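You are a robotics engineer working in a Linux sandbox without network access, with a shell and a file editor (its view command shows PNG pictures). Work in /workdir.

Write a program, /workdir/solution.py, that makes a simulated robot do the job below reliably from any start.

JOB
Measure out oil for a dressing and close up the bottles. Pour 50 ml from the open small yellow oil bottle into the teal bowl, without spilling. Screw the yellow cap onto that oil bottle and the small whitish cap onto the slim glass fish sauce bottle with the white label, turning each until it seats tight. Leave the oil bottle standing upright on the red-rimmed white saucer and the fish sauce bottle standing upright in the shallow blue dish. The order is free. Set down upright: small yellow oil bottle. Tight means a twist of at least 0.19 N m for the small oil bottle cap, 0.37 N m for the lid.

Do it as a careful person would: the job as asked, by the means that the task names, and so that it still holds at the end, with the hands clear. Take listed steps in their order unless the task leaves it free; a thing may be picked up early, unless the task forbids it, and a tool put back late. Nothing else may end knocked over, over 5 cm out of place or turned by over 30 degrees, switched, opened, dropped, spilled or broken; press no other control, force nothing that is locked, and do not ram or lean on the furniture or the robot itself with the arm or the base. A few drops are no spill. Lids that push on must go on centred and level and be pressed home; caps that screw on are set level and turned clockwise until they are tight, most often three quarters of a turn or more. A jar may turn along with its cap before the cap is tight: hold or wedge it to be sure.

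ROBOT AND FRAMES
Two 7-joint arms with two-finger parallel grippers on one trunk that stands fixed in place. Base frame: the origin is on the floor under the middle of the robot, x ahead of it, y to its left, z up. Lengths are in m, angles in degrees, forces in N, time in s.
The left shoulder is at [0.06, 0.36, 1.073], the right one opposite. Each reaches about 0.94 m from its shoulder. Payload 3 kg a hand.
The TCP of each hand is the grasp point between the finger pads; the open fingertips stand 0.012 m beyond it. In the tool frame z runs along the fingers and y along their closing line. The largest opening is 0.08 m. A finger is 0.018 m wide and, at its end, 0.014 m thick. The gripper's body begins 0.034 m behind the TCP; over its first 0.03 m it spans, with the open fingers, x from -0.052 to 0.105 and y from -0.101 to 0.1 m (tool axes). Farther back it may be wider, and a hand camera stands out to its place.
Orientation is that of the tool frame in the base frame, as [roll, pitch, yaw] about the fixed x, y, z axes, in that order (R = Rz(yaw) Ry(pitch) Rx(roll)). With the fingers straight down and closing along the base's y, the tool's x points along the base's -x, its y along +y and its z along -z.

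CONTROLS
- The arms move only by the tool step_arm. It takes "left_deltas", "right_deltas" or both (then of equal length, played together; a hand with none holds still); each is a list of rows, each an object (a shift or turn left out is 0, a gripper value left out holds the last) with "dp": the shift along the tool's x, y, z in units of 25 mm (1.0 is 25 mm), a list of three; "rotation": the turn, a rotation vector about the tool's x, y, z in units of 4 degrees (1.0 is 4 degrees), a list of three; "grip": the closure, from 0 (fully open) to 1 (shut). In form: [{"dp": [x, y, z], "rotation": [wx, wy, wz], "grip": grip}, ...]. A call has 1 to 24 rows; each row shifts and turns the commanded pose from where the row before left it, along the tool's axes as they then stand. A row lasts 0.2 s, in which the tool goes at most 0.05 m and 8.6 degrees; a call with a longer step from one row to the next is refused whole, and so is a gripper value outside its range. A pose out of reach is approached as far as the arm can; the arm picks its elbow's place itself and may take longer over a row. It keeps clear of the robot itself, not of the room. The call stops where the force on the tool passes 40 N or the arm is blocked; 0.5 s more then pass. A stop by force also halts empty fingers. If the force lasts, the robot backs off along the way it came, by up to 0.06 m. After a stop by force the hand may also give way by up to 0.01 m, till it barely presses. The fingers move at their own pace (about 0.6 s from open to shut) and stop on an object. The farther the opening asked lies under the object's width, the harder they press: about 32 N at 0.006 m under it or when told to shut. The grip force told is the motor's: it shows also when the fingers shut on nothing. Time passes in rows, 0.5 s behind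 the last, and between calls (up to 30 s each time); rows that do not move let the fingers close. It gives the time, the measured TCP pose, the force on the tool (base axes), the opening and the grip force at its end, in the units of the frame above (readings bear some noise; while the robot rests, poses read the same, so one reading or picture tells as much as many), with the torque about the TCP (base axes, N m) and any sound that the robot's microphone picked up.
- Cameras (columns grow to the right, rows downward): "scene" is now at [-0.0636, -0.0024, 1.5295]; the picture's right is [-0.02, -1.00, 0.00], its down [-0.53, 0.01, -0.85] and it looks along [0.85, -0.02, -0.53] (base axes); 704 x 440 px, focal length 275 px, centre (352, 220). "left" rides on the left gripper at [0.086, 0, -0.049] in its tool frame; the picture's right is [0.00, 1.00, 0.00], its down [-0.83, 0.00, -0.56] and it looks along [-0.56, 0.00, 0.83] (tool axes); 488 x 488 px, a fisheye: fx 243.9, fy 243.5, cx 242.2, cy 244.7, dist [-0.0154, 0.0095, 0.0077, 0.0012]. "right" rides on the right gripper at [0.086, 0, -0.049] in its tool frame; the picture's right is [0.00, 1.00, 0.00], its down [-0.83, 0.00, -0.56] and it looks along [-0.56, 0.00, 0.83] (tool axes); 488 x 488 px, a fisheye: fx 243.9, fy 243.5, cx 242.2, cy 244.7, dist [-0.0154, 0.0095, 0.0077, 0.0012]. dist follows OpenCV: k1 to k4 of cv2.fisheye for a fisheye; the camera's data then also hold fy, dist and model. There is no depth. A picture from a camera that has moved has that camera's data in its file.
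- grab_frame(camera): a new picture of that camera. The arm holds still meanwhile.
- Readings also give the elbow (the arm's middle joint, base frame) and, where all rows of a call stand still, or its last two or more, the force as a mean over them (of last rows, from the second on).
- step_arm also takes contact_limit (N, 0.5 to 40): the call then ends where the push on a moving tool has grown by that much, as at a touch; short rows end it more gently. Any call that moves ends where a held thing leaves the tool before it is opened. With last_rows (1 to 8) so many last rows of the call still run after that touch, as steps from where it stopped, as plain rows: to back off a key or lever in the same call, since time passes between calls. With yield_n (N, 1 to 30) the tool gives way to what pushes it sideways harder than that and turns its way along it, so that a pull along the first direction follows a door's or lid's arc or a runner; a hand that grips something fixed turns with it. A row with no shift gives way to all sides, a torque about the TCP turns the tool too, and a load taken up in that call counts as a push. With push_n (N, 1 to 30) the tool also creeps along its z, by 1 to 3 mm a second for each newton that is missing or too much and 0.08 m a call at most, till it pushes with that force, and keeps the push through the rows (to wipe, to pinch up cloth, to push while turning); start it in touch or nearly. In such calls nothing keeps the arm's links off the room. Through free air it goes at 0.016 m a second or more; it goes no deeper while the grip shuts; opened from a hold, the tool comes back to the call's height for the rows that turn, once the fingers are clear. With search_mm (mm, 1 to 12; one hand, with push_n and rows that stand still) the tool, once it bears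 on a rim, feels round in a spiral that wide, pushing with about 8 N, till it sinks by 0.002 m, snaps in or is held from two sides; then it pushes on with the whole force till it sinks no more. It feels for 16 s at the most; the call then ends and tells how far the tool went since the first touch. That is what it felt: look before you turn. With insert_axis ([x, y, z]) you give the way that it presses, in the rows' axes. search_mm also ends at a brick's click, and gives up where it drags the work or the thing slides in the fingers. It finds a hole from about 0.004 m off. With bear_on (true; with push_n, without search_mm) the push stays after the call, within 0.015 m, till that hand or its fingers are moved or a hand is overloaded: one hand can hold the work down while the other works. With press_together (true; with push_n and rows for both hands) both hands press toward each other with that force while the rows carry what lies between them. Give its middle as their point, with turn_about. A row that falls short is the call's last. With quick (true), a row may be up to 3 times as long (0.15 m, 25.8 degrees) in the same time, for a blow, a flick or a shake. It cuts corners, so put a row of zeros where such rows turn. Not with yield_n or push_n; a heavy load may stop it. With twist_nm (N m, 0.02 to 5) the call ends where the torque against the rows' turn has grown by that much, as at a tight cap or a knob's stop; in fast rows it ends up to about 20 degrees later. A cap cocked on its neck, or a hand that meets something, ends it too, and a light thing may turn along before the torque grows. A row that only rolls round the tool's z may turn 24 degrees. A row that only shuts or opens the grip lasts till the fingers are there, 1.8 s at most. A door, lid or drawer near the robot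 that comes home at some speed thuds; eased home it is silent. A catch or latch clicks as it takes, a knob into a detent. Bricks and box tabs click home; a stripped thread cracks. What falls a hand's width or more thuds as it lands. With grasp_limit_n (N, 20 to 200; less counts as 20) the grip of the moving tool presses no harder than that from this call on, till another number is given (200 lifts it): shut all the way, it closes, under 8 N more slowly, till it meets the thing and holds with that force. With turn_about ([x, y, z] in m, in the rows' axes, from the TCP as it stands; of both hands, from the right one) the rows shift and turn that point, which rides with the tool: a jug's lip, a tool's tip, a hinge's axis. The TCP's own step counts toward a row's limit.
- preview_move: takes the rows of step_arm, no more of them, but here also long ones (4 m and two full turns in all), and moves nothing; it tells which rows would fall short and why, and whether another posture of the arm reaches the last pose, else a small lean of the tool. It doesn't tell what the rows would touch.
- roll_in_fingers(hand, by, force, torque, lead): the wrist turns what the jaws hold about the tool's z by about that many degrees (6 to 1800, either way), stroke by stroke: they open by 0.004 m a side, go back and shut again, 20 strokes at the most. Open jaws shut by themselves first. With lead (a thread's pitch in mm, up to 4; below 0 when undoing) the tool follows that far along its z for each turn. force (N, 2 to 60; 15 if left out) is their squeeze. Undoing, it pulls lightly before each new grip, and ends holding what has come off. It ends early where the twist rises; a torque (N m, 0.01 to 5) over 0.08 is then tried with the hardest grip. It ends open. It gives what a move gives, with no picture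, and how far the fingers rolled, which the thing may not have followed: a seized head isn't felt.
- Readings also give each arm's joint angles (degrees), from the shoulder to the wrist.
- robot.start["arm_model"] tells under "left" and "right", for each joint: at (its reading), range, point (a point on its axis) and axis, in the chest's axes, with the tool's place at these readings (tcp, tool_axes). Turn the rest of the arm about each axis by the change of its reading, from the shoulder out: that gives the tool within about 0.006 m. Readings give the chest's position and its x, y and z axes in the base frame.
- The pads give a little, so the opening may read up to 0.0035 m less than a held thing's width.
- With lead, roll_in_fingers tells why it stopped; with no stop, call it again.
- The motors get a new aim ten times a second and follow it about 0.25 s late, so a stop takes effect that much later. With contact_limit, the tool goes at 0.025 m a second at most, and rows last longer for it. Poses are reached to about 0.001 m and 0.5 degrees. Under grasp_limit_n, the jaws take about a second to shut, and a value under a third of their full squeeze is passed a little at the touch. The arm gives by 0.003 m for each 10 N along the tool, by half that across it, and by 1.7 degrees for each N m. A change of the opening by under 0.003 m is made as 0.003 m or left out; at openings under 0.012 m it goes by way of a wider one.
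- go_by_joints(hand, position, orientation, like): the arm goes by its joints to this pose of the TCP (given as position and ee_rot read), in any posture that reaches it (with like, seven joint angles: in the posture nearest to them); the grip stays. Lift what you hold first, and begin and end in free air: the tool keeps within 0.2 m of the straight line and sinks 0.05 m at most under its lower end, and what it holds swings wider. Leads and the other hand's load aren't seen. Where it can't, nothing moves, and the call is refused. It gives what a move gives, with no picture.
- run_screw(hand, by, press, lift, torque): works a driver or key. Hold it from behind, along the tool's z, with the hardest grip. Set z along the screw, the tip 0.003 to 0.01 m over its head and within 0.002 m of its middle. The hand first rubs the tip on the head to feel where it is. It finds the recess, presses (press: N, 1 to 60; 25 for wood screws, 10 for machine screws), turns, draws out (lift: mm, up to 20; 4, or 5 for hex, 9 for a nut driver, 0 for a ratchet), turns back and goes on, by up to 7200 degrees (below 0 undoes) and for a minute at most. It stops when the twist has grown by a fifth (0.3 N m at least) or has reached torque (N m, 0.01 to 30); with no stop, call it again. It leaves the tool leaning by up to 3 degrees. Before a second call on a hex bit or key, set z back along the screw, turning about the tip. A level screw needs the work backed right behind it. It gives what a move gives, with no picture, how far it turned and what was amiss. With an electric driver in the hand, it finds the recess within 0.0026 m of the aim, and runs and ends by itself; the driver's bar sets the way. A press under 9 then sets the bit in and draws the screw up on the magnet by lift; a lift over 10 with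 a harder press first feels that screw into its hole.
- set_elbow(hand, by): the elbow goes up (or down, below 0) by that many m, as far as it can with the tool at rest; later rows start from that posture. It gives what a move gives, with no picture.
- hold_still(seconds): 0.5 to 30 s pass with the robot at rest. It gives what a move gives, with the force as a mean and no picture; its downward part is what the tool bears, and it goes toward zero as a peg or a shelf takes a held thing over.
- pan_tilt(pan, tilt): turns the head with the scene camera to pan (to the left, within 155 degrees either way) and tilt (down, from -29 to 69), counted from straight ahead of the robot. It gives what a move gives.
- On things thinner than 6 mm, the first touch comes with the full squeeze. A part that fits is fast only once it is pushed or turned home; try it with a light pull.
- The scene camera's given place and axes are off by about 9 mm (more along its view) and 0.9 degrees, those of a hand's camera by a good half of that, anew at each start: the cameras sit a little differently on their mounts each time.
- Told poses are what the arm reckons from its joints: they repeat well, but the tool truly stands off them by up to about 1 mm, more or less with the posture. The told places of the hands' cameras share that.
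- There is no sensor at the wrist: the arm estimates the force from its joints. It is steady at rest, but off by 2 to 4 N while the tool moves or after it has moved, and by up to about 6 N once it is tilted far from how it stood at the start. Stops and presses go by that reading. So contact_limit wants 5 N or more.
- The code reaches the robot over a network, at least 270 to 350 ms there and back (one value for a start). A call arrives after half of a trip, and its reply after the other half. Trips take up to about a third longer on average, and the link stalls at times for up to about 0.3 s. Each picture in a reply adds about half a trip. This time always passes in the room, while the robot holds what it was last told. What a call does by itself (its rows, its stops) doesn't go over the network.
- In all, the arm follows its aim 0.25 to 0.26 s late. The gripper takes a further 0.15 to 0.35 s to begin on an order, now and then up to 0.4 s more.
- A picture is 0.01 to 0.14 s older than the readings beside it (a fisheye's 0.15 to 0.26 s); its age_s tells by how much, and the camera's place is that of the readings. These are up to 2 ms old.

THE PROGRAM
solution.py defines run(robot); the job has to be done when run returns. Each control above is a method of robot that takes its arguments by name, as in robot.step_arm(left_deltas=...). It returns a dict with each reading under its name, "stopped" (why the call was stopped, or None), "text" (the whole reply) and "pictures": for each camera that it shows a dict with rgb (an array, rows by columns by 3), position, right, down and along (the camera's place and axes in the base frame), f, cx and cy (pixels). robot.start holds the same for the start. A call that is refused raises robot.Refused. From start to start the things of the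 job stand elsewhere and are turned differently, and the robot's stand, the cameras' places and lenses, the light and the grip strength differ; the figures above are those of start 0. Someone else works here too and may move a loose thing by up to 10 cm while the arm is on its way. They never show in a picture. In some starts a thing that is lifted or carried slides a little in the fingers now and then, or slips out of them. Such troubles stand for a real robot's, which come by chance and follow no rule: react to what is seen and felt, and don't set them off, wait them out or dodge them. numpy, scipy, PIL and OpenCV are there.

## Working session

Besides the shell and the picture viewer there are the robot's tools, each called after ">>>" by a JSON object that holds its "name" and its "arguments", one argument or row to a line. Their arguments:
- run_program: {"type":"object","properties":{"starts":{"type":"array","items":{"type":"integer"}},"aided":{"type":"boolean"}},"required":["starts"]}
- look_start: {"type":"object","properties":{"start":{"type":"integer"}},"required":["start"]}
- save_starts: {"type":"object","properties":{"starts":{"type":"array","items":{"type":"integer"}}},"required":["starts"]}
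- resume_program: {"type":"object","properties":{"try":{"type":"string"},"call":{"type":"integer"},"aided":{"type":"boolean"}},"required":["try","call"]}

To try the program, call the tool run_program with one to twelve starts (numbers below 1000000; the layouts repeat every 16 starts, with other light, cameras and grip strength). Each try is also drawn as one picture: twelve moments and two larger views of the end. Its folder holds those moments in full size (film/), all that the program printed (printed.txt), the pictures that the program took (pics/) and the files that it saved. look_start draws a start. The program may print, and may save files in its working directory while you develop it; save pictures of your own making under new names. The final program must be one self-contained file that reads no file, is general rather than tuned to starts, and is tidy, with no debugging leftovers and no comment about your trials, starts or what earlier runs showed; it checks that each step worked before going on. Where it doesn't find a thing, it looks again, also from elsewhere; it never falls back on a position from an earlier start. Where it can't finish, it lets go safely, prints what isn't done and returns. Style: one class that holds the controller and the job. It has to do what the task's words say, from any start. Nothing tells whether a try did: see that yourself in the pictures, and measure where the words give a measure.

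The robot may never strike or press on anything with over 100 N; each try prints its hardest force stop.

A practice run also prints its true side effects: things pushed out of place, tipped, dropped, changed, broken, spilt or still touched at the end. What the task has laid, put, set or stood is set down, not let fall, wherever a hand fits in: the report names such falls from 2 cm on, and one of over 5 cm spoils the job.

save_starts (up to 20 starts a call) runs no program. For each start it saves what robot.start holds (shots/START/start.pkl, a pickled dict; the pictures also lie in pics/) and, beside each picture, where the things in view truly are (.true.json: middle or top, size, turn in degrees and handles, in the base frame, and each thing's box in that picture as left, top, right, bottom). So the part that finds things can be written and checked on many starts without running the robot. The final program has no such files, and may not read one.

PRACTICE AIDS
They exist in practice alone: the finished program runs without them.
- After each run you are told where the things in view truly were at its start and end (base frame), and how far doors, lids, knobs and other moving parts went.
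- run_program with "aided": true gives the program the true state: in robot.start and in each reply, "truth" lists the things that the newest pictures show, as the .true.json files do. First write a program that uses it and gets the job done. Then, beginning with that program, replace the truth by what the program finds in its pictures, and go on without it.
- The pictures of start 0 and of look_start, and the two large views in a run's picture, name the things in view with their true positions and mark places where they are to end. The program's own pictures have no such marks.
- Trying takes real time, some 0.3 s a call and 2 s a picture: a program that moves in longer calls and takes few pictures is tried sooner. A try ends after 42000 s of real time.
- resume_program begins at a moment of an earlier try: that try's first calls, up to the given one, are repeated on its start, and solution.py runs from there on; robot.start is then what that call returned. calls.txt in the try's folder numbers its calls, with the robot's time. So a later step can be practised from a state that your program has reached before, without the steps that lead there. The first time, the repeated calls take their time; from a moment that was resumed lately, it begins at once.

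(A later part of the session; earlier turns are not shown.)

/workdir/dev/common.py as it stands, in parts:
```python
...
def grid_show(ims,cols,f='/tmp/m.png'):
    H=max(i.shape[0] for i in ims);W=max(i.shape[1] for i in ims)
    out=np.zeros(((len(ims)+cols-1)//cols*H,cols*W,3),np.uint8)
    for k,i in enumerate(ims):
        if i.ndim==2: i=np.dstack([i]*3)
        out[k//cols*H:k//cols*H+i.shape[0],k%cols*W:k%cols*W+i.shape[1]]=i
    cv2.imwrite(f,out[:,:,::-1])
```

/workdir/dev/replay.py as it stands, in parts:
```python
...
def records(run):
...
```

>>> {"name": "run_program", "arguments": {
  "starts": [310,311,312,313,314,315,316,317,318,319,320,321]
}}

```text
start 310: the program ran to its end; ended at 802 s after 565 calls; force stops 0; side effects: none; picture: runs/040_start310/film.png
truly, at the start (base frame, m): fish sauce bottle middle [0.632, 0.049, 1.004], turned -89.0 degrees; shallow dish middle [0.783, -0.232, 0.935], turned 146.0 degrees; small oil bottle middle [0.817, 0.132, 1.043], turned -73.0 degrees; cheese bowl middle [0.825, -0.045, 0.948], turned 86.0 degrees; saucer middle [0.797, 0.45, 0.927], turned 89.0 degrees; lid middle [0.639, -0.143, 0.929], turned -91.0 degrees
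truly, at the end (base frame, m): fish sauce bottle middle [0.786, -0.231, 1.008], turned -129.0 degrees; shallow dish middle [0.783, -0.232, 0.935], turned 146.0 degrees; small oil bottle middle [0.797, 0.45, 1.047], turned -79.0 degrees; cheese bowl middle [0.825, -0.045, 0.948], turned 86.0 degrees; saucer middle [0.797, 0.45, 0.927], turned 89.0 degrees; small oil bottle cap middle [0.797, 0.45, 1.166], turned -170.0 degrees
truly, parts that move: igniter button slides from 0 (shut) to 4 (open) mm: -0 at the start, -0 to -0 on the way, -0 at the end; back left burner knob turns from 0 (shut) to 180 (open) degrees: 0 at the start, 0 to 0 on the way, 0 at the end; front left burner knob turns from 0 (shut) to 180 (open) degrees: 0 at the start, 0 to 0 on the way, 0 at the end; blender pulse button slides from 0 (shut) to 4 (open) mm: -0 at the start, -0 to -0 on the way, -0 at the end; blender high button slides from 0 (shut) to 4 (open) mm: -0 at the start, -0 to -0 on the way, -0 at the end; blender medium button slides from 0 (shut) to 4 (open) mm: -0 at the start, -0 to -0 on the way, -0 at the end; blender low button slides from 0 (shut) to 4 (open) mm: -0 at the start, -0 to -0 on the way, -0 at the end; blender off button slides from 0 (shut) to 4 (open) mm: -0 at the start, -0 to -0 on the way, -0 at the end
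48

start 311: the program ran to its end; ended at 584 s after 386 calls; force stops 0; side effects: none; picture: runs/040_start311/film.png
truly, at the start (base frame, m): fish sauce bottle middle [0.657, -0.108, 1.004], turned -85.0 degrees; shallow dish middle [0.797, -0.151, 0.935], turned 32.0 degrees; small oil bottle middle [0.603, 0.102, 1.043], turned -62.0 degrees; cheese bowl middle [0.749, 0.055, 0.948], turned -80.0 degrees; saucer middle [0.74, 0.592, 0.927], turned -158.0 degrees
truly, at the end (base frame, m): fish sauce bottle middle [0.799, -0.147, 1.008], turned -116.0 degrees; shallow dish middle [0.797, -0.151, 0.935], turned 32.0 degrees; small oil bottle middle [0.739, 0.593, 1.047], turned -56.0 degrees; cheese bowl middle [0.749, 0.055, 0.948], turned -80.0 degrees; saucer middle [0.74, 0.592, 0.927], turned -158.0 degrees; small oil bottle cap middle [0.739, 0.593, 1.166], turned -167.0 degrees
truly, parts that move: blender pulse button slides from 0 (shut) to 4 (open) mm: -0 at the start, -0 to -0 on the way, -0 at the end; blender high button slides from 0 (shut) to 4 (open) mm: -0 at the start, -0 to -0 on the way, -0 at the end; blender medium button slides from 0 (shut) to 4 (open) mm: -0 at the start, -0 to -0 on the way, -0 at the end; blender low button slides from 0 (shut) to 4 (open) mm: -0 at the start, -0 to -0 on the way, -0 at the end; blender off button slides from 0 (shut) to 4 (open) mm: -0 at the start, -0 to -0 on the way, -0 at the end; blender rotor turns from 0 (shut) to 360 (open) degrees: -0 at the start, -0 to -0 on the way, -0 at the end; igniter button slides from 0 (shut) to 4 (open) mm: -0 at the start, -0 to -0 on the way, -0 at the end; back left burner knob turns from 0 (shut) to 180 (open) degrees: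 0 at the start, 0 to 0 on the way, 0 at the end
48

start 312: the program ran to its end; ended at 645 s after 432 calls; force stops 0; side effects: none; picture: runs/040_start312/film.png
truly, at the start (base frame, m): fish sauce bottle middle [0.686, -0.105, 1.004], turned 26.0 degrees; shallow dish middle [0.783, -0.289, 0.935], turned 154.0 degrees; small oil bottle middle [0.626, 0.108, 1.043], turned -147.0 degrees; cheese bowl middle [0.788, 0.114, 0.948], turned -71.0 degrees; saucer middle [0.844, 0.508, 0.927], turned 178.0 degrees; lid middle [0.614, -0.123, 0.929], turned -92.0 degrees
truly, at the end (base frame, m): fish sauce bottle middle [0.785, -0.287, 1.008], turned -4.0 degrees; shallow dish middle [0.783, -0.289, 0.935], turned 154.0 degrees; small oil bottle middle [0.848, 0.514, 1.047], turned -122.0 degrees; cheese bowl middle [0.788, 0.114, 0.948], turned -71.0 degrees; saucer middle [0.847, 0.51, 0.927], turned 178.0 degrees; lid middle [0.785, -0.287, 1.087], turned 120.0 degrees; small oil bottle cap middle [0.848, 0.514, 1.166], turned 163.0 degrees
truly, parts that move: blender pulse button slides from 0 (shut) to 4 (open) mm: -0 at the start, -0 to -0 on the way, -0 at the end; blender high button slides from 0 (shut) to 4 (open) mm: -0 at the start, -0 to -0 on the way, -0 at the end; blender medium button slides from 0 (shut) to 4 (open) mm: -0 at the start, -0 to -0 on the way, -0 at the end; blender low button slides from 0 (shut) to 4 (open) mm: -0 at the start, -0 to -0 on the way, -0 at the end; blender off button slides from 0 (shut) to 4 (open) mm: -0 at the start, -0 to -0 on the way, -0 at the end; blender rotor turns from 0 (shut) to 360 (open) degrees: -0 at the start, -0 to -0 on the way, -0 at the end; igniter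 button slides from 0 (shut) to 4 (open) mm: -0 at the start, -0 to -0 on the way, -0 at the end; back left burner knob turns from 0 (shut) to 180 (open) degrees: 0 at the start, 0 to 0 on the way, 0 at the end
49

start 313: the program ran to its end; ended at 676 s after 458 calls; force stops 0; side effects: none; picture: runs/040_start313/film.png
truly, at the start (base frame, m): fish sauce bottle middle [0.623, -0.084, 1.004], turned 26.0 degrees; shallow dish middle [0.77, -0.355, 0.935], turned -49.0 degrees; small oil bottle middle [0.794, 0.109, 1.043], turned -140.0 degrees; cheese bowl middle [0.772, -0.082, 0.948], turned -85.0 degrees; saucer middle [0.722, 0.475, 0.927], turned 86.0 degrees; small oil bottle cap middle [0.686, 0.15, 0.927], turned -96.0 degrees; lid middle [0.613, -0.174, 0.929], turned -96.0 degrees
truly, at the end (base frame, m): fish sauce bottle middle [0.775, -0.354, 1.008], turned -3.0 degrees; shallow dish middle [0.77, -0.355, 0.935], turned -49.0 degrees; small oil bottle middle [0.723, 0.475, 1.047], turned -149.0 degrees; cheese bowl middle [0.772, -0.082, 0.948], turned -85.0 degrees; saucer middle [0.722, 0.475, 0.927], turned 86.0 degrees; small oil bottle cap middle [0.723, 0.475, 1.166], turned 91.0 degrees; lid middle [0.775, -0.354, 1.087], turned -160.0 degrees
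truly, parts that move: igniter button slides from 0 (shut) to 4 (open) mm: -0 at the start, -0 to -0 on the way, -0 at the end; back left burner knob turns from 0 (shut) to 180 (open) degrees: 0 at the start, 0 to 0 on the way, 0 at the end; front left burner knob turns from 0 (shut) to 180 (open) degrees: 0 at the start, 0 to 0 on the way, 0 at the end; blender pulse button slides from 0 (shut) to 4 (open) mm: -0 at the start, -0 to -0 on the way, -0 at the end; blender high button slides from 0 (shut) to 4 (open) mm: -0 at the start, -0 to -0 on the way, -0 at the end; blender medium button slides from 0 (shut) to 4 (open) mm: -0 at the start, -0 to -0 on the way, -0 at the end; blender low button slides from 0 (shut) to 4 (open) mm: -0 at the start, -0 to -0 on the way, -0 at the end; blender off button slides from 0 (shut) to 4 (open) mm: -0 at the start, -0 to -0 on the way, -0 at the end
50

start 314: the program ran to its end; ended at 864 s after 548 calls; force stops 0; side effects: none; picture: runs/040_start314/film.png
truly, at the start (base frame, m): fish sauce bottle middle [0.568, 0.352, 1.004], turned -53.0 degrees; shallow dish middle [0.759, 0.218, 0.935], turned -89.0 degrees; small oil bottle middle [0.581, 0.652, 1.043], turned -55.0 degrees; cheese bowl middle [0.721, 0.509, 0.948], turned 35.0 degrees; saucer middle [0.497, 0.948, 0.927], turned -34.0 degrees
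truly, at the end (base frame, m): fish sauce bottle middle [0.761, 0.222, 1.008], turned -87.0 degrees; shallow dish middle [0.759, 0.218, 0.935], turned -89.0 degrees; small oil bottle middle [0.496, 0.947, 1.047], turned 5.0 degrees; cheese bowl middle [0.721, 0.509, 0.948], turned 35.0 degrees; saucer middle [0.497, 0.948, 0.927], turned -34.0 degrees; small oil bottle cap middle [0.496, 0.947, 1.166], turned 158.0 degrees
truly, parts that move: igniter button slides from 0 (shut) to 4 (open) mm: -0 at the start, -0 to -0 on the way, -0 at the end; back left burner knob turns from 0 (shut) to 180 (open) degrees: 0 at the start, 0 to 0 on the way, 0 at the end; blender pulse button slides from 0 (shut) to 4 (open) mm: -0 at the start, -0 to -0 on the way, -0 at the end; blender medium button slides from 0 (shut) to 4 (open) mm: -0 at the start, -0 to -0 on the way, -0 at the end; blender rotor turns from 0 (shut) to 360 (open) degrees: -0 at the start, -0 to -0 on the way, -0 at the end; blender low button slides from 0 (shut) to 4 (open) mm: -0 at the start, -0 to -0 on the way, -0 at the end; blender off button slides from 0 (shut) to 4 (open) mm: -0 at the start, -0 to -0 on the way, -0 at the end; blender high button slides from 0 (shut) to 4 (open) mm: -0 at the start, -0 to -0 on the way, -0 at the end
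48

start 315: the program ran to its end; ended at 1001 s after 608 calls; force stops 0; side effects: none; picture: runs/040_start315/film.png
truly, at the start (base frame, m): fish sauce bottle middle [0.509, 0.324, 1.004], turned -96.0 degrees; shallow dish middle [0.798, 0.268, 0.935], turned -128.0 degrees; small oil bottle middle [0.49, 0.625, 1.043], turned -9.0 degrees; cheese bowl middle [0.655, 0.391, 0.948], turned 121.0 degrees; saucer middle [0.49, 0.842, 0.927], turned -64.0 degrees; tall tub lid middle [0.695, 0.708, 1.196], turned -50.0 degrees
truly, at the end (base frame, m): fish sauce bottle middle [0.801, 0.271, 1.008], turned -144.0 degrees; shallow dish middle [0.798, 0.268, 0.935], turned -128.0 degrees; small oil bottle middle [0.489, 0.843, 1.047], turned 30.0 degrees; cheese bowl middle [0.655, 0.391, 0.948], turned 121.0 degrees; saucer middle [0.49, 0.842, 0.927], turned -64.0 degrees; small oil bottle cap middle [0.489, 0.843, 1.166], turned 133.0 degrees; wine glass middle [0.55, 0.88, 1.575], turned -50.0 degrees; tall tub lid middle [0.695, 0.708, 1.196], turned -50.0 degrees; mug middle [0.687, 0.692, 1.541], turned 120.0 degrees
truly, parts that move: igniter button slides from 0 (shut) to 4 (open) mm: -0 at the start, -0 to -0 on the way, -0 at the end; back left burner knob turns from 0 (shut) to 180 (open) degrees: 0 at the start, 0 to 0 on the way, 0 at the end; front left burner knob turns from 0 (shut) to 180 (open) degrees: 0 at the start, 0 to 0 on the way, 0 at the end; blender pulse button slides from 0 (shut) to 4 (open) mm: -0 at the start, -0 to -0 on the way, -0 at the end; blender high button slides from 0 (shut) to 4 (open) mm: -0 at the start, -0 to -0 on the way, -0 at the end; blender rotor turns from 0 (shut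) to 360 (open) degrees: -0 at the start, -0 to -0 on the way, -0 at the end; blender off button slides from 0 (shut) to 4 (open) mm: -0 at the start, -0 to -0 on the way, -0 at the end; blender medium button slides from 0 (shut) to 4 (open) mm: -0 at the start, -0 to -0 on the way, -0 at the end
53

start 316: the program ran to its end; ended at 676 s after 436 calls; force stops 0; side effects: none; picture: runs/040_start316/film.png
truly, at the start (base frame, m): fish sauce bottle middle [0.692, 0.032, 1.004], turned 142.0 degrees; shallow dish middle [0.76, -0.235, 0.935], turned 16.0 degrees; small oil bottle middle [0.665, 0.138, 1.043], turned 145.0 degrees; cheese bowl middle [0.797, 0.062, 0.948], turned -86.0 degrees; saucer middle [0.861, 0.402, 0.927], turned -8.0 degrees; lid middle [0.636, -0.083, 0.929], turned -86.0 degrees
truly, at the end (base frame, m): fish sauce bottle middle [0.763, -0.234, 1.008], turned 130.0 degrees; shallow dish middle [0.76, -0.235, 0.935], turned 16.0 degrees; small oil bottle middle [0.86, 0.404, 1.047], turned 164.0 degrees; cheese bowl middle [0.797, 0.062, 0.948], turned -86.0 degrees; saucer middle [0.861, 0.402, 0.927], turned -8.0 degrees; lid middle [0.763, -0.234, 1.087], turned 154.0 degrees; small oil bottle cap middle [0.86, 0.404, 1.166], turned -101.0 degrees
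truly, parts that move: blender pulse button slides from 0 (shut) to 4 (open) mm: -0 at the start, -0 to -0 on the way, -0 at the end; blender high button slides from 0 (shut) to 4 (open) mm: -0 at the start, -0 to -0 on the way, -0 at the end; blender medium button slides from 0 (shut) to 4 (open) mm: -0 at the start, -0 to -0 on the way, -0 at the end; blender rotor turns from 0 (shut) to 360 (open) degrees: -0 at the start, -0 to -0 on the way, -0 at the end; blender low button slides from 0 (shut) to 4 (open) mm: -0 at the start, -0 to -0 on the way, -0 at the end; blender off button slides from 0 (shut) to 4 (open) mm: -0 at the start, -0 to -0 on the way, -0 at the end; igniter button slides from 0 (shut) to 4 (open) mm: -0 at the start, -0 to -0 on the way, -0 at the end; back left burner knob turns from 0 (shut) to 180 (open) degrees: 0 at the start, 0 to 0 on the way, 0 at the end
49

start 317: the program ran to its end; ended at 913 s after 595 calls; force stops 0; side effects: none; picture: runs/040_start317/film.png
truly, at the start (base frame, m): fish sauce bottle middle [0.586, -0.214, 1.004], turned 2.0 degrees; shallow dish middle [0.763, -0.315, 0.935], turned 21.0 degrees; small oil bottle middle [0.785, 0.052, 1.043], turned 4.0 degrees; cheese bowl middle [0.69, -0.083, 0.948], turned 154.0 degrees; saucer middle [0.671, 0.412, 0.927], turned 165.0 degrees
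truly, at the end (base frame, m): fish sauce bottle middle [0.764, -0.312, 1.008], turned -13.0 degrees; shallow dish middle [0.763, -0.315, 0.935], turned 21.0 degrees; small oil bottle middle [0.673, 0.414, 1.047], turned 6.0 degrees; cheese bowl middle [0.69, -0.083, 0.948], turned 154.0 degrees; saucer middle [0.671, 0.412, 0.927], turned 165.0 degrees; small oil bottle cap middle [0.673, 0.414, 1.166], turned -140.0 degrees; lid middle [0.764, -0.312, 1.087], turned -93.0 degrees
truly, parts that move: blender pulse button slides from 0 (shut) to 4 (open) mm: -0 at the start, -0 to -0 on the way, -0 at the end; blender high button slides from 0 (shut) to 4 (open) mm: -0 at the start, -0 to -0 on the way, -0 at the end; blender medium button slides from 0 (shut) to 4 (open) mm: -0 at the start, -0 to -0 on the way, -0 at the end; blender low button slides from 0 (shut) to 4 (open) mm: -0 at the start, -0 to -0 on the way, -0 at the end; blender off button slides from 0 (shut) to 4 (open) mm: -0 at the start, -0 to -0 on the way, -0 at the end; blender rotor turns from 0 (shut) to 360 (open) degrees: -0 at the start, -0 to -0 on the way, -0 at the end; igniter button slides from 0 (shut) to 4 (open) mm: -0 at the start, -0 to -0 on the way, -0 at the end; back left burner knob turns from 0 (shut) to 180 (open) degrees: 0 at the start, 0 to 0 on the way, 0 at the end
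49

start 318: the program ran to its end; ended at 553 s after 387 calls; force stops 0; side effects: none; picture: runs/040_start318/film.png
truly, at the start (base frame, m): fish sauce bottle middle [0.588, -0.081, 1.004], turned -93.0 degrees; shallow dish middle [0.79, -0.104, 0.935], turned 71.0 degrees; small oil bottle middle [0.568, 0.171, 1.043], turned -42.0 degrees; cheese bowl middle [0.771, 0.144, 0.948], turned -83.0 degrees; saucer middle [0.803, 0.613, 0.927], turned 43.0 degrees
truly, at the end (base frame, m): fish sauce bottle middle [0.793, -0.101, 1.008], turned -120.0 degrees; shallow dish middle [0.79, -0.104, 0.935], turned 71.0 degrees; small oil bottle middle [0.801, 0.614, 1.047], turned 9.0 degrees; cheese bowl middle [0.771, 0.144, 0.948], turned -83.0 degrees; saucer middle [0.803, 0.613, 0.927], turned 43.0 degrees; small oil bottle cap middle [0.801, 0.614, 1.166], turned -84.0 degrees
truly, parts that move: blender high button slides from 0 (shut) to 4 (open) mm: -0 at the start, -0 to -0 on the way, -0 at the end; blender medium button slides from 0 (shut) to 4 (open) mm: -0 at the start, -0 to -0 on the way, -0 at the end; blender low button slides from 0 (shut) to 4 (open) mm: -0 at the start, -0 to -0 on the way, -0 at the end; blender rotor turns from 0 (shut) to 360 (open) degrees: -0 at the start, -0 to -0 on the way, -0 at the end; blender off button slides from 0 (shut) to 4 (open) mm: -0 at the start, -0 to -0 on the way, -0 at the end; blender pulse button slides from 0 (shut) to 4 (open) mm: -0 at the start, -0 to -0 on the way, -0 at the end; igniter button slides from 0 (shut) to 4 (open) mm: -0 at the start, -0 to -0 on the way, -0 at the end; back left burner knob turns from 0 (shut) to 180 (open) degrees: 0 at the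 start, 0 to 0 on the way, 0 at the end
56

start 319: the program ran to its end; ended at 899 s after 599 calls; force stops 0; side effects: none; picture: runs/040_start319/film.png
truly, at the start (base frame, m): fish sauce bottle middle [0.659, 0.118, 1.004], turned -73.0 degrees; shallow dish middle [0.828, -0.122, 0.935], turned -170.0 degrees; small oil bottle middle [0.793, 0.232, 1.043], turned -61.0 degrees; cheese bowl middle [0.858, 0.06, 0.948], turned 17.0 degrees; saucer middle [0.705, 0.454, 0.927], turned 27.0 degrees; small oil bottle cap middle [0.699, 0.268, 0.927], turned -84.0 degrees
truly, at the end (base frame, m): fish sauce bottle middle [0.83, -0.118, 1.008], turned -72.0 degrees; shallow dish middle [0.828, -0.122, 0.935], turned -170.0 degrees; small oil bottle middle [0.706, 0.454, 1.047], turned -55.0 degrees; cheese bowl middle [0.858, 0.06, 0.948], turned 17.0 degrees; saucer middle [0.705, 0.454, 0.927], turned 27.0 degrees; small oil bottle cap middle [0.706, 0.454, 1.166], turned -144.0 degrees
truly, parts that move: igniter button slides from 0 (shut) to 4 (open) mm: -0 at the start, -0 to -0 on the way, -0 at the end; back left burner knob turns from 0 (shut) to 180 (open) degrees: 0 at the start, 0 to 0 on the way, 0 at the end; front left burner knob turns from 0 (shut) to 180 (open) degrees: 0 at the start, 0 to 0 on the way, 0 at the end; blender pulse button slides from 0 (shut) to 4 (open) mm: -0 at the start, -0 to -0 on the way, -0 at the end
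49

start 320: the program ran to its end; ended at 667 s after 459 calls; force stops 0; side effects: none; picture: runs/040_start320/film.png
truly, at the start (base frame, m): fish sauce bottle middle [0.726, -0.148, 1.004], turned 133.0 degrees; shallow dish middle [0.703, -0.274, 0.935], turned -84.0 degrees; small oil bottle middle [0.784, 0.139, 1.043], turned -130.0 degrees; cheese bowl middle [0.815, -0.03, 0.948], turned -95.0 degrees; saucer middle [0.757, 0.451, 0.927], turned -124.0 degrees
truly, at the end (base frame, m): fish sauce bottle middle [0.704, -0.274, 1.008], turned 126.0 degrees; shallow dish middle [0.703, -0.274, 0.935], turned -84.0 degrees; small oil bottle middle [0.755, 0.453, 1.047], turned -120.0 degrees; cheese bowl middle [0.815, -0.03, 0.948], turned -95.0 degrees; saucer middle [0.757, 0.451, 0.927], turned -124.0 degrees; small oil bottle cap middle [0.755, 0.453, 1.166], turned -136.0 degrees; lid middle [0.704, -0.274, 1.087], turned 115.0 degrees
truly, parts that move: blender pulse button slides from 0 (shut) to 4 (open) mm: -0 at the start, -0 to -0 on the way, -0 at the end; blender high button slides from 0 (shut) to 4 (open) mm: -0 at the start, -0 to -0 on the way, -0 at the end; blender medium button slides from 0 (shut) to 4 (open) mm: -0 at the start, -0 to -0 on the way, -0 at the end; blender low button slides from 0 (shut) to 4 (open) mm: -0 at the start, -0 to -0 on the way, -0 at the end; blender off button slides from 0 (shut) to 4 (open) mm: -0 at the start, -0 to -0 on the way, -0 at the end; blender rotor turns from 0 (shut) to 360 (open) degrees: -0 at the start, -0 to -0 on the way, -0 at the end; back left burner knob turns from 0 (shut) to 180 (open) degrees: 0 at the start, 0 to 0 on the way, 0 at the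 end; igniter button slides from 0 (shut) to 4 (open) mm: -0 at the start, -0 to -0 on the way, -0 at the end
50

start 321: the program ran to its end; ended at 552 s after 392 calls; force stops 0; side effects: none; picture: runs/040_start321/film.png
truly, at the start (base frame, m): fish sauce bottle middle [0.623, -0.043, 1.004], turned 110.0 degrees; shallow dish middle [0.687, -0.32, 0.935], turned 140.0 degrees; small oil bottle middle [0.835, 0.169, 1.043], turned 11.0 degrees; cheese bowl middle [0.844, -0.04, 0.948], turned -95.0 degrees; saucer middle [0.843, 0.361, 0.927], turned -127.0 degrees; small oil bottle cap middle [0.733, 0.166, 0.927], turned -95.0 degrees
truly, at the end (base frame, m): fish sauce bottle middle [0.685, -0.317, 1.008], turned 109.0 degrees; shallow dish middle [0.687, -0.32, 0.935], turned 140.0 degrees; small oil bottle middle [0.842, 0.365, 1.047], turned -9.0 degrees; cheese bowl middle [0.844, -0.04, 0.948], turned -95.0 degrees; saucer middle [0.843, 0.361, 0.927], turned -127.0 degrees; lid middle [0.685, -0.317, 1.087], turned 132.0 degrees; small oil bottle cap middle [0.842, 0.365, 1.166], turned -159.0 degrees
truly, parts that move: back left burner knob turns from 0 (shut) to 180 (open) degrees: 0 at the start, 0 to 0 on the way, 0 at the end; front left burner knob turns from 0 (shut) to 180 (open) degrees: 0 at the start, 0 to 0 on the way, 0 at the end; oven knob turns from 0 (shut) to 240 (open) degrees: 0 at the start, 0 to 0 on the way, 0 at the end; blender pulse button slides from 0 (shut) to 4 (open) mm: -0 at the start, -0 to -0 on the way, -0 at the end; blender high button slides from 0 (shut) to 4 (open) mm: -0 at the start, -0 to -0 on the way, -0 at the end; blender medium button slides from 0 (shut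) to 4 (open) mm: -0 at the start, -0 to -0 on the way, -0 at the end; blender low button slides from 0 (shut) to 4 (open) mm: -0 at the start, -0 to -0 on the way, -0 at the end; blender rotor turns from 0 (shut) to 360 (open) degrees: -0 at the start, -0 to -0 on the way, -0 at the end
50
```

```bash
cd /workdir; for s in 310 311 312 313 314 315 316 317 318 319 320 321; do echo "== $s: $(grep -E 'GAUGE' runs/040_start$s/log.txt | awk '{printf "%s/%s(%.1f) ", $2,$4,$5}')"; grep -E "Trouble|REFUSED" runs/040_start$s/log.txt; done; cat src/d_oil.py
```

```text
== 310: 470.4/0.0(0.0) 439.6/30.9(33.5) 439.1/30.9(13.7) 439.5/30.9(13.7) 426.0/44.4(13.7) 422.7/47.7(4.4) 
Trouble: the oil bottle slid in the fingers.
Trouble: the oil bottle slipped out of the left hand.
Trouble: the oil bottle slid in the fingers.
== 311: 616.3/0.0(0.0) 578.9/37.4(33.5) 567.9/48.5(9.6) 
== 312: 521.7/0.0(0.0) 485.8/35.9(33.5) 472.5/49.2(10.5) 
== 313: 457.1/0.0(0.0) 422.2/34.8(33.5) 410.4/46.7(11.2) 407.2/49.9(2.1) 
== 314: 524.5/0.0(0.0) 490.5/34.0(33.5) 476.9/47.7(11.8) 
REFUSED go_by_joints was refused: it found no way there; nothing moved
== 315: 582.3/0.0(0.0) 546.7/35.5(33.5) 529.3/52.9(10.8) 
REFUSED go_by_joints was refused: it found no way there; nothing moved
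REFUSED go_by_joints was refused: it found no way there; nothing moved
== 316: 512.5/0.0(0.0) 471.1/41.4(33.5) 463.9/48.6(7.0) 
== 317: 514.0/0.0(0.0) 477.2/36.7(33.5) 466.7/47.2(10.0) 464.5/49.5(1.6) 
Trouble: the oil's level can't be read.
Trouble: the oil's level can't be read.
Trouble: the oil bottle slid in the fingers.
== 318: 460.0/0.0(0.0) 425.4/34.6(33.5) 404.4/55.7(11.4) 
== 319: 490.1/0.0(0.0) 489.2/0.9(33.5) 489.7/0.4(33.0) 489.2/0.9(33.3) 489.0/1.1(32.9) 489.3/0.8(32.8) 452.6/37.5(33.0) 443.4/46.7(9.5) 441.2/48.9(2.1) 
== 320: 581.7/0.0(0.0) 549.5/32.2(33.5) 535.8/45.9(12.9) 531.3/50.4(2.9) 
== 321: 502.6/0.0(0.0) 466.1/36.5(33.5) 453.0/49.6(10.2) 
def bore(height):
    """Inner radius of the oil bottle at a height."""
    return np.interp(height, *SHAPES["oil"]) - 0.0018


def oil_volume(level):
    """Millilitres in the upright oil bottle that is filled to a level."""
    return float(np.pi * np.mean(bore(np.linspace(0.002, level, 200)) ** 2) * (level - 0.002) * 1e6)


def kept_volume(tilt, head):
    """Millilitres in the tilted oil bottle when the oil stands so high over its lip."""
    heights = np.linspace(0.002, HEIGHT["oil"], 300)
    radius, tilt = bore(heights), np.radians(np.atleast_1d(tilt))[:, None]
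    surface = radius[-1] - (HEIGHT["oil"] - heights) / np.tan(tilt) - np.atleast_1d(head)[:, None] / np.sin(tilt)
    x = np.clip(surface / radius, -1, 1)
    return np.mean(radius ** 2 * (np.arccos(x) - x * np.sqrt(1 - x * x)), 1) * np.ptp(heights) * 1e6


def brim_tilt(volume, head=0.0):
    """Tilt in degrees at which so much oil stands that high over the bottle's lip."""
    tilts = np.arange(105.0, 40.0, -0.5)
    return float(np.interp(volume, kept_volume(tilts, head), tilts))


def outflow(volume, tilts):
    """Millilitres that run over the lip, as over a weir, while the bottle takes these tilts, one to a row."""
    heads, left = np.linspace(0, 0.03, 16), volume
    for tilt in np.interp(np.arange(0, len(tilts) - 1, 0.5), np.arange(len(tilts)), tilts):
        head = np.interp(left, kept_volume(tilt, heads), heads)
        left -= 0.69 * (max(head - 0.0025, 0) / 0.005) ** 2.18
    return volume - left


def dip_tilts(volume, amount):
    """Tilts, one to a row, that let an amount out of a bottle with this volume; no oil runs at the first and last."""
    brim, steep = brim_tilt(volume), brim_tilt(volume, 0.012)

    def tilts(top, rows):
        return np.r_[np.linspace(brim - 8, top, 6), [top] * rows, top - np.array([3, 7, 11, 14])]

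    rows = next((rows for rows in range(2, 15) if outflow(volume, tilts(steep, rows)) >= amount), 15)
    tops = np.linspace(brim, steep + 2, 24)
    return tilts(np.interp(amount, [outflow(volume, tilts(top, rows)) for top in tops], tops), rows)


def oil_level(pic, foot):
    """Height of the oil in the standing bottle, from the dark far rim of its surface, and that rim's contrast."""
    levels = np.arange(0.05, min(0.21, pic["position"][2] - foot[2]), 0.0001)
    radial = ring(np.zeros(3), 1.0, heading_of(foot - pic["position"]) + np.linspace(-70, 70, 61))[0]
    wall = foot + levels[:, None, None] * UP + bore(levels)[:, None, None] * radial
    dark = cv2.blur(sample(pic["dark"], project(pic, wall)), (5, 1))
    over_above = dark - np.max([np.roll(dark, -k, 0) for k in range(20, 60, 5)], 0)
    over_below = dark - np.roll(dark, 25, 0)
    contrast = np.quantile(over_above + np.minimum(over_above, over_below), 0.33, axis=1)
    rim = 25 + contrast[25:-60].argmax()
    near = np.arange(rim - 5, rim + 25)
    fall = np.median(dark[near - 4] - dark[near + 4], 1)
    weight = np.clip(fall - 0.6 * fall.max(), 1e-9, None)
    return float(weight @ levels[near] / weight.sum()), float(contrast[rim])


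def oil_bottle_in_hand(pic, height):
    """Foot and axis, in the tool frame, of the oil bottle that was gripped at a height, and the share of its outline found."""
    heights = np.r_[np.arange(0.135, 0.167, 0.002), np.arange(0.174, 0.206, 0.002)]

    def lie(x):
        axis = unit(np.array([0.1, x[0], x[1]]))
        return np.array([0.0, x[2], x[3]]) - (height + x[4]) * axis, axis

    def outline(x):
        return flanks(SHAPES["oil"], *lie(x), pic["position"], heights)

    x, share = fit_outline(pic, pic["yellow"], outline, [0, 0, 0, 0.003, 0], (24, 12, 6, 3), 0.1)
    return *lie(x), share


def pouring_pose(bowl, heading, direction, tilt):
    """Pose of a hand with this heading that tilts the oil bottle along a direction, to over the bowl."""
    lean = turn(tilt * towards(direction + 90))
    cos, sin = np.cos(np.radians(tilt)), np.sin(np.radians(tilt))
    reach = HEIGHT["oil"] - CARRY_AT["oil"]
    mouth = bowl - (0.018 + reach * (1 - sin)) * towards(direction)
    mouth += max(0.028 + HEIGHT["oil"] * cos + RADIUS["oil"] * sin, HEIGHT["bowl"] + 0.039) * UP
    position, axes = side_pose(np.zeros(3), heading, -reach)
    return mouth + lean @ position, lean @ axes
```

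```bash
cd /workdir/dev; cat sum.sh; ./sum.sh 040 315 318
```

```text
#!/bin/bash
# sum.sh run starts...
r=$1; shift
for s in "$@"; do echo -n "== $s: "; grep -h 'STEP\|Trouble\|GAUGE\|ROLL\|heard\|END\|ABORT\|REFUSED\|Error\|held thing' /workdir/runs/${r}_start$s/log.txt | sed -E "s/.*heard: ([a-z ,]*).*/HEARD \1/; s/.*held thing.*/LEFT-TOOL/; s/'//g; s/STEP (.*) t([0-9]+) w.*rating: ([0-9.]+).*/\n \1 t\2 r\3/; s/ \(\)//; s/GAUGE ([0-9.]+) poured ([0-9.-]+).*/G\2/; s/ *ROLL (-?[0-9]+) z [0-9.]+ *$/R\1/; s/ *ROLL (-?[0-9]+) z .*/R\1!/; s/Trouble: /T:/; s/fish sauce bottle/sauce/; s/ where it.*//" | cut -c1-90 | tr '\n' '|' | sed 's/||/\n/g; s/|/ /g'; echo; done
== 315:   pour oil  l t8 r0.64 G0.0 G35.5 G52.9
 carry oil  l t198 r0.6
 cap oil  l t288 r0.71 R228 R34! R2!
 carry sauce  l t406 r0.73
 shift_cap sauce cap  l t473 r0.48
 cap sauce  l t527 r0.48 REFUSED go_by_joints was refused: it found no way there; nothing moved R206 R32! R8!
 carry sauce  l t644 r1.15 REFUSED go_by_joints was refused: it found no way there; nothing moved
 carry sauce  l t710 r0.87
 carry oil  l t768 r0.37
 carry sauce dish l t828 r0.85
 carry oil saucer l t915 r0.29 END t1001 w6427 
== 318:   pour oil  l t9 r0.96 G0.0 G34.6 G55.7
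 cap oil  l t115 r0.57 R229 R31! R3!
 carry oil saucer l t228 r0.77
 carry sauce  l t309 r0.83
 cap sauce  r t369 r0.84 R222 R28! R7!
 carry sauce dish r t478 r1.6 END t553 w5627 
```

```bash
cd /workdir; grep -n -E "LEVEL|GAUGE|LIE|FIT|STEP" runs/040_start319/log.txt | head -120; cat dev/replay.py dev/common.py
```

```text
11:STEP pour oil  l t8 w77 plan 0s {'rating': 0.84, 'hand': 'left', 'heading': -44.23, 'height': 0.09, 'facing': -44.23, 'direction': -79.23, 'cost': 0.03, 'name': 'oil'}
33:  FIT oil [0.7935 0.2329] 0.91
34:  FIT oil [0.7935 0.2329] 0.91
35:  LEVEL 0.1400 0.12
38:  FIT oil [0.793  0.2328] 0.89
39:  FIT oil [0.793  0.2328] 0.89
40:  LEVEL 0.1397 0.18
41:GAUGE 490.1 poured 0.0 0
44:  FIT oil [0.793  0.2326] 0.81
45:  FIT oil [0.793  0.2326] 0.81
49:  LIE [80.5  0.5  3.8] [ 1.     0.005 -0.018] 0.79
55:  LIE [80.4  0.5  3.8] [ 1.     0.004 -0.016] 0.77
61:  LIE [80.4  0.5  3.8] [ 1.     0.003 -0.016] 0.81
67:  LIE [81.2  2.1  5.9] [ 1.    -0.01  -0.024] 0.82
78:  FIT oil [0.7937 0.2332] 0.86
79:  FIT oil [0.7937 0.2332] 0.86
80:  LEVEL 0.1394 0.17
81:GAUGE 489.2 poured 0.9 33.5
84:  FIT oil [0.7936 0.2333] 0.87
85:  FIT oil [0.7936 0.2333] 0.88
89:  LIE [80.   0.3  4.5] [ 1.     0.    -0.017] 0.76
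95:  LIE [80.2  0.4  4.5] [ 1.     0.003 -0.013] 0.84
101:  LIE [80.3  0.3  4.6] [ 1.     0.002 -0.006] 0.84
107:  LIE [81.1  2.   6.8] [ 1.    -0.006 -0.015] 0.86
117:  FIT oil [0.7946 0.2331] 0.90
118:  FIT oil [0.7946 0.2331] 0.90
119:  LEVEL 0.1395 0.17
120:GAUGE 489.7 poured 0.4 32.95238088223599
123:  FIT oil [0.7946 0.2332] 0.88
124:  FIT oil [0.7946 0.2332] 0.88
128:  LIE [79.   0.4  4.9] [ 1.     0.005 -0.02 ] 0.84
134:  LIE [79.   0.4  5. ] [ 1.     0.003 -0.015] 0.86
140:  LIE [79.1  0.4  5. ] [ 1.     0.003 -0.009] 0.90
146:  LIE [79.9  0.4  5.2] [1.    0.014 0.004] 0.67
156:  FIT oil [0.7957 0.2336] 0.82
157:  FIT oil [0.7957 0.2336] 0.82
158:  LEVEL 0.1394 0.17
159:GAUGE 489.2 poured 0.9 33.25336302614731
162:  FIT oil [0.7959 0.2331] 0.84
163:  FIT oil [0.7959 0.2331] 0.84
167:  LIE [79.6  0.6  4.1] [ 1.     0.006 -0.019] 0.80
173:  LIE [79.8  0.6  4.4] [ 1.     0.003 -0.008] 0.80
179:  LIE [79.9  0.7  4.3] [ 1.     0.006 -0.01 ] 0.90
185:  LIE [80.4  2.3  6.4] [ 1.    -0.002 -0.017] 0.90
196:  FIT oil [0.7963 0.2334] 0.85
197:  FIT oil [0.7963 0.2334] 0.85
198:  LEVEL 0.1394 0.17
199:GAUGE 489.0 poured 1.1 32.90716571663383
202:  FIT oil [0.7962 0.2335] 0.83
203:  FIT oil [0.7962 0.2335] 0.83
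207:  LIE [78.8  0.6  4.2] [ 1.     0.007 -0.024] 0.82
213:  LIE [79.   0.5  4.4] [ 1.     0.005 -0.014] 0.82
219:  LIE [79.2  0.5  4.4] [ 1.     0.004 -0.012] 0.84
225:  LIE [79.8  2.3  6.7] [ 1.    -0.    -0.016] 0.85
235:  FIT oil [0.7966 0.2333] 0.85
236:  FIT oil [0.7966 0.2333] 0.85
237:  LEVEL 0.1394 0.17
238:GAUGE 489.3 poured 0.8 32.82237269706089
241:  FIT oil [0.7966 0.2335] 0.87
242:  FIT oil [0.7966 0.2335] 0.86
246:  LIE [79.8  0.7  5.2] [ 1.     0.007 -0.006] 0.90
252:  LIE [79.4  0.6  5.1] [ 1.     0.005 -0.011] 0.82
258:  LIE [79.5  0.7  5.1] [ 1.     0.004 -0.006] 0.90
264:  LIE [80.4  2.5  7.5] [ 1.     0.    -0.012] 0.86
274:  FIT oil [0.7977 0.2334] 0.85
275:  FIT oil [0.7977 0.2334] 0.85
276:  LEVEL 0.1291 0.16
277:GAUGE 452.6 poured 37.5 32.97428881135893
280:  FIT oil [0.798  0.2332] 0.85
281:  FIT oil [0.798  0.2332] 0.86
285:  LIE [79.8  0.5  3.6] [ 1.     0.004 -0.016] 0.84
291:  LIE [79.9  0.4  3.8] [ 1.     0.002 -0.008] 0.80
297:  LIE [79.9  0.5  3.8] [ 1.     0.002 -0.005] 0.84
303:  LIE [80.3  2.1  5.8] [ 1.    -0.006 -0.012] 0.88
313:  FIT oil [0.7981 0.2345] 0.88
314:  FIT oil [0.7981 0.2345] 0.86
315:  LEVEL 0.1266 0.16
316:GAUGE 443.4 poured 46.7 9.521547040706574
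319:  FIT oil [0.7982 0.2344] 0.84
320:  FIT oil [0.7982 0.2344] 0.84
324:  LIE [79.7  0.4  4.7] [ 1.     0.006 -0.02 ] 0.84
330:  LIE [79.8  0.4  4.8] [ 1.     0.005 -0.015] 0.86
336:  LIE [79.8  0.4  4.9] [ 1.     0.001 -0.008] 0.88
342:  LIE [80.5  0.7  5.5] [ 0.997 -0.045 -0.063] 0.56
352:  FIT oil [0.7993 0.234 ] 0.87
353:  FIT oil [0.7993 0.234 ] 0.87
354:  LEVEL 0.1260 0.15
355:GAUGE 441.2 poured 48.9 2.1056762440184
362:STEP carry sauce  r t354 w3336 plan 4s {'rating': 0.8, 'hand': 'right', 'heading': 105.77, 'height': 0.13, 'end': 105.77, 'cost': 0.32, 'name': 'sauce'}
384:  FIT sauce [0.6589 0.1215] 0.69
385:  FIT sauce [0.6589 0.1211] 0.70
388:  FIT sauce [0.6593 0.1195] 0.56
389:  FIT sauce [0.6593 0.1191] 0.55
411:  FIT sauce [0.6505 0.0823] 0.62
412:  FIT sauce [0.6507 0.0815] 0.62
419:STEP cap sauce  r t413 w3594 plan 0s {'rating': 0.8, 'hand': 'right', 'heading': 205.29, 'height': 0.07, 'cost': 0.0, 'name': 'sauce'}
441:  FIT sauce [0.6531 0.0775] 0.80
442:  FIT sauce [0.6531 0.0775] 0.91
445:  FIT sauce [0.6525 0.0781] 0.93
446:  FIT sauce [0.6525 0.0781] 0.93
458:  FIT sauce cap [ 0.6842 -0.067 ] 0.54
459:  FIT sauce cap [ 0.6925 -0.0636] 0.85
462:  FIT sauce cap [ 0.692  -0.0644] 0.70
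463:  FIT sauce cap [ 0.6695 -0.0716] 0.39
512:STEP carry sauce dish r t527 w4281 plan 1s {'rating': 1.6, 'hand': 'right', 'heading': 65.77, 'height': 0.13, 'end': 65.77, 'cost': 0.0, 'name': 'sauce', 'onto': 'dish'}
534:  FIT dish [ 0.8306 -0.1177] 0.69
535:  FIT dish [ 0.8306 -0.1177] 0.69
559:  FIT sauce [0.6521 0.0809] 0.93
560:  FIT sauce [0.6521 0.0811] 0.93
563:  FIT sauce [0.6517 0.0809] 1.04
564:  FIT sauce [0.6517 0.0809] 1.04
585:  FIT sauce [ 0.8318 -0.1157] 0.91
586:  FIT sauce [ 0.8318 -0.1157] 0.90
587:  FIT dish [ 0.8303 -0.1173] 0.55
594:STEP carry oil  l t607 w4779 plan 2s {'rating': 1.1, 'hand': 'left', 'heading': 15.77, 'height': 0.09, 'end': 15.77, 'cost': 0.38, 'name': 'oil'}
616:  FIT oil [0.7992 0.2345] 0.91
617:  FIT oil [0.7992 0.2345] 0.91
620:  FIT oil [0.7989 0.2336] 0.90
621:  FIT oil [0.7989 0.2336] 0.90
625:  LIE [79.7  0.7  1.4] [ 1.     0.014 -0.006] 0.82
from common import *
import types,os
from devjob import TN
LAY=pickle.load(open('/workdir/dev/layouts.pkl','rb'))
def true_places(l):
    P,n,dist=LAY[l%16]; P=dict(P); T={}; side=np.cross(UP,n)
    for q in (l%16,l%16+16): T.update(shot(q)[1])
    for k in TN:
        if TN[k] in T: P[k]=at_height(T[TN[k]]['centre'],COUNTER)
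    if 'lid' not in T: P['sauce cap']=P['oil cap']-0.039*n-0.33*side
    return P
def records(run):
    out=[]
    with open(f'/workdir/runs/{run}/views.pkl','rb') as f:
        try:
            while 1: out.append(pickle.load(f))
        except EOFError: pass
    fs=sorted((f for f in glob.glob(f'/workdir/runs/{run}/pics/*.png') if '/000_' not in f),key=lambda f:int(os.path.basename(f).split('_')[0]))
    for r,f in zip(out,fs): r['file']=f
    return out
def job_at(r):
    j=Job.__new__(Job); vars(j).update({k:(v.copy() if hasattr(v,'copy') else v) for k,v in r.items()}); return j
def pic_of(r):
    j=job_at(r); j.call=lambda *a,**k:{'pictures':{r['camera']:loadpic(r['file'])}}; return j.view(r['camera'])
import sys,glob,json,pickle,re,numpy as np,cv2
np.set_printoptions(precision=4,suppress=True,linewidth=200)
src=''.join(open(f).read()+'\n' for f in sorted(glob.glob('/workdir/src/[a-z]_*.py')))
exec(compile(src,'/tmp/all_src.py','exec'))
import linecache; linecache.cache['/tmp/all_src.py']=(len(src),None,src.splitlines(True),'/tmp/all_src.py')
from cam import loadpic,save
def shot(s):
    d=pickle.load(open(f'/workdir/shots/{s}/start.pkl','rb'))
    T={}
    for c in ('scene','left','right'):
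        for t in json.load(open(f'/workdir/shots/{s}/pics/000_{c}.true.json'))['things']: T[t['name']]=t
    return d,T
def grid_show(ims,cols,f='/tmp/m.png'):
    H=max(i.shape[0] for i in ims);W=max(i.shape[1] for i in ims)
    out=np.zeros(((len(ims)+cols-1)//cols*H,cols*W,3),np.uint8)
    for k,i in enumerate(ims):
        if i.ndim==2: i=np.dstack([i]*3)
        out[k//cols*H:k//cols*H+i.shape[0],k%cols*W:k%cols*W+i.shape[1]]=i
    cv2.imwrite(f,out[:,:,::-1])
```

```bash
cd /workdir/dev; cat > g1.py <<'E'
from replay import *
run=sys.argv[1]
R=[r for r in records(run) if 'gauge' in r['stack']]
ims=[]
for r in R:
    im=cv2.imread(r['file'])[:,:,::-1]
    ims.append(cv2.resize(im[20:400,110:380],None,fx=1.4,fy=1.4))
grid_show(ims,5)
E
python g1.py 040_start319; sed -n 66,76p ../runs/040_start319/log.txt | cut -c1-220
```

```text
43 pic left
  LIE [81.2  2.1  5.9] [ 1.    -0.01  -0.024] 0.82
44 step_ l t52.6 w60 [0.8245, 0.2307, 1.0124] F [-1.0, 0.7, -5.2] Tz -0.13 -0.07 g 0.0646 22.5 q [44, 38, -38, 96, 37, 19, 92]  STOP stopped in row 5 (left hand): the arm was blocked (forearm on something outside); the c
45 step_ l t58.3 w223 [0.7922, 0.2338, 1.0483] F [-0.4, -1.1, -7.3] Tz -0.22 -0.07 g 0.0642 22.8 q [-1, 26, 3, 107, 127, 56, 35]   EXTRA ['the left forearm leant on something, up to 13 N', 'hardest press of base, trunk o
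46 step_ l t59.4 w6 [0.7907, 0.2344, 1.0503] F [-1.2, -1.0, -7.1] Tz -0.16 -0.07 g 0.0642 22.4 q [-1, 25, 3, 108, 126, 56, 36]   EXTRA ['hardest press of base, trunk or arm so far: 41 N']
47 step_ l t60.4 w5 [0.7907, 0.2354, 1.0458] F [-1.2, -1.0, -5.9] Tz -0.1 -0.07 g 0.0642 22.5 q [-1, 26, 3, 108, 126, 57, 35]   EXTRA ['hardest press of base, trunk or arm so far: 41 N']
48 step_ l t65.9 w27 [0.7922, 0.2349, 1.0096] F [-1.2, -2.1, -3.1] Tz 0.15 -0.1 g 0.0642 22.7 q [-2, 30, 4, 107, 128, 59, 32] {'contact_limit': 7} STOP stopped in row 21 (left hand): the force on the tool changed by as m
49 step_ l t67.4 w7 [0.7913, 0.2349, 1.0097] F [-1.4, -2.2, -0.3] Tz 0.06 -0.1 g 0.0802 0.1 q [-2, 30, 4, 107, 128, 59, 32]   EXTRA ['hardest press of base, trunk or arm so far: 41 N']
50 step_ l t69.0 w6 [0.7913, 0.2349, 1.0015] F [-1.3, -2.6, 0.1] Tz 0.0 -0.1 g 0.0802 0.1 q [-2, 30, 4, 107, 128, 59, 31]   EXTRA ['hardest press of base, trunk or arm so far: 41 N']
51 step_ l t70.7 w6 [0.757, 0.2679, 1.0098] F [-1.5, -2.9, -0.8] Tz -0.03 -0.09 g 0.0802 0.1 q [-4, 25, 2, 115, 125, 63, 31]   EXTRA ['hardest press of base, trunk or arm so far: 41 N']
52 step_ l t71.7 w4 [0.7609, 0.264, 1.0134] F [-1.0, -1.6, -0.6] Tz -0.05 -0.09 g 0.0802 0.0 q [-4, 25, 3, 114, 125, 62, 31]   EXTRA ['hardest press of base, trunk or arm so far: 41 N']
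```

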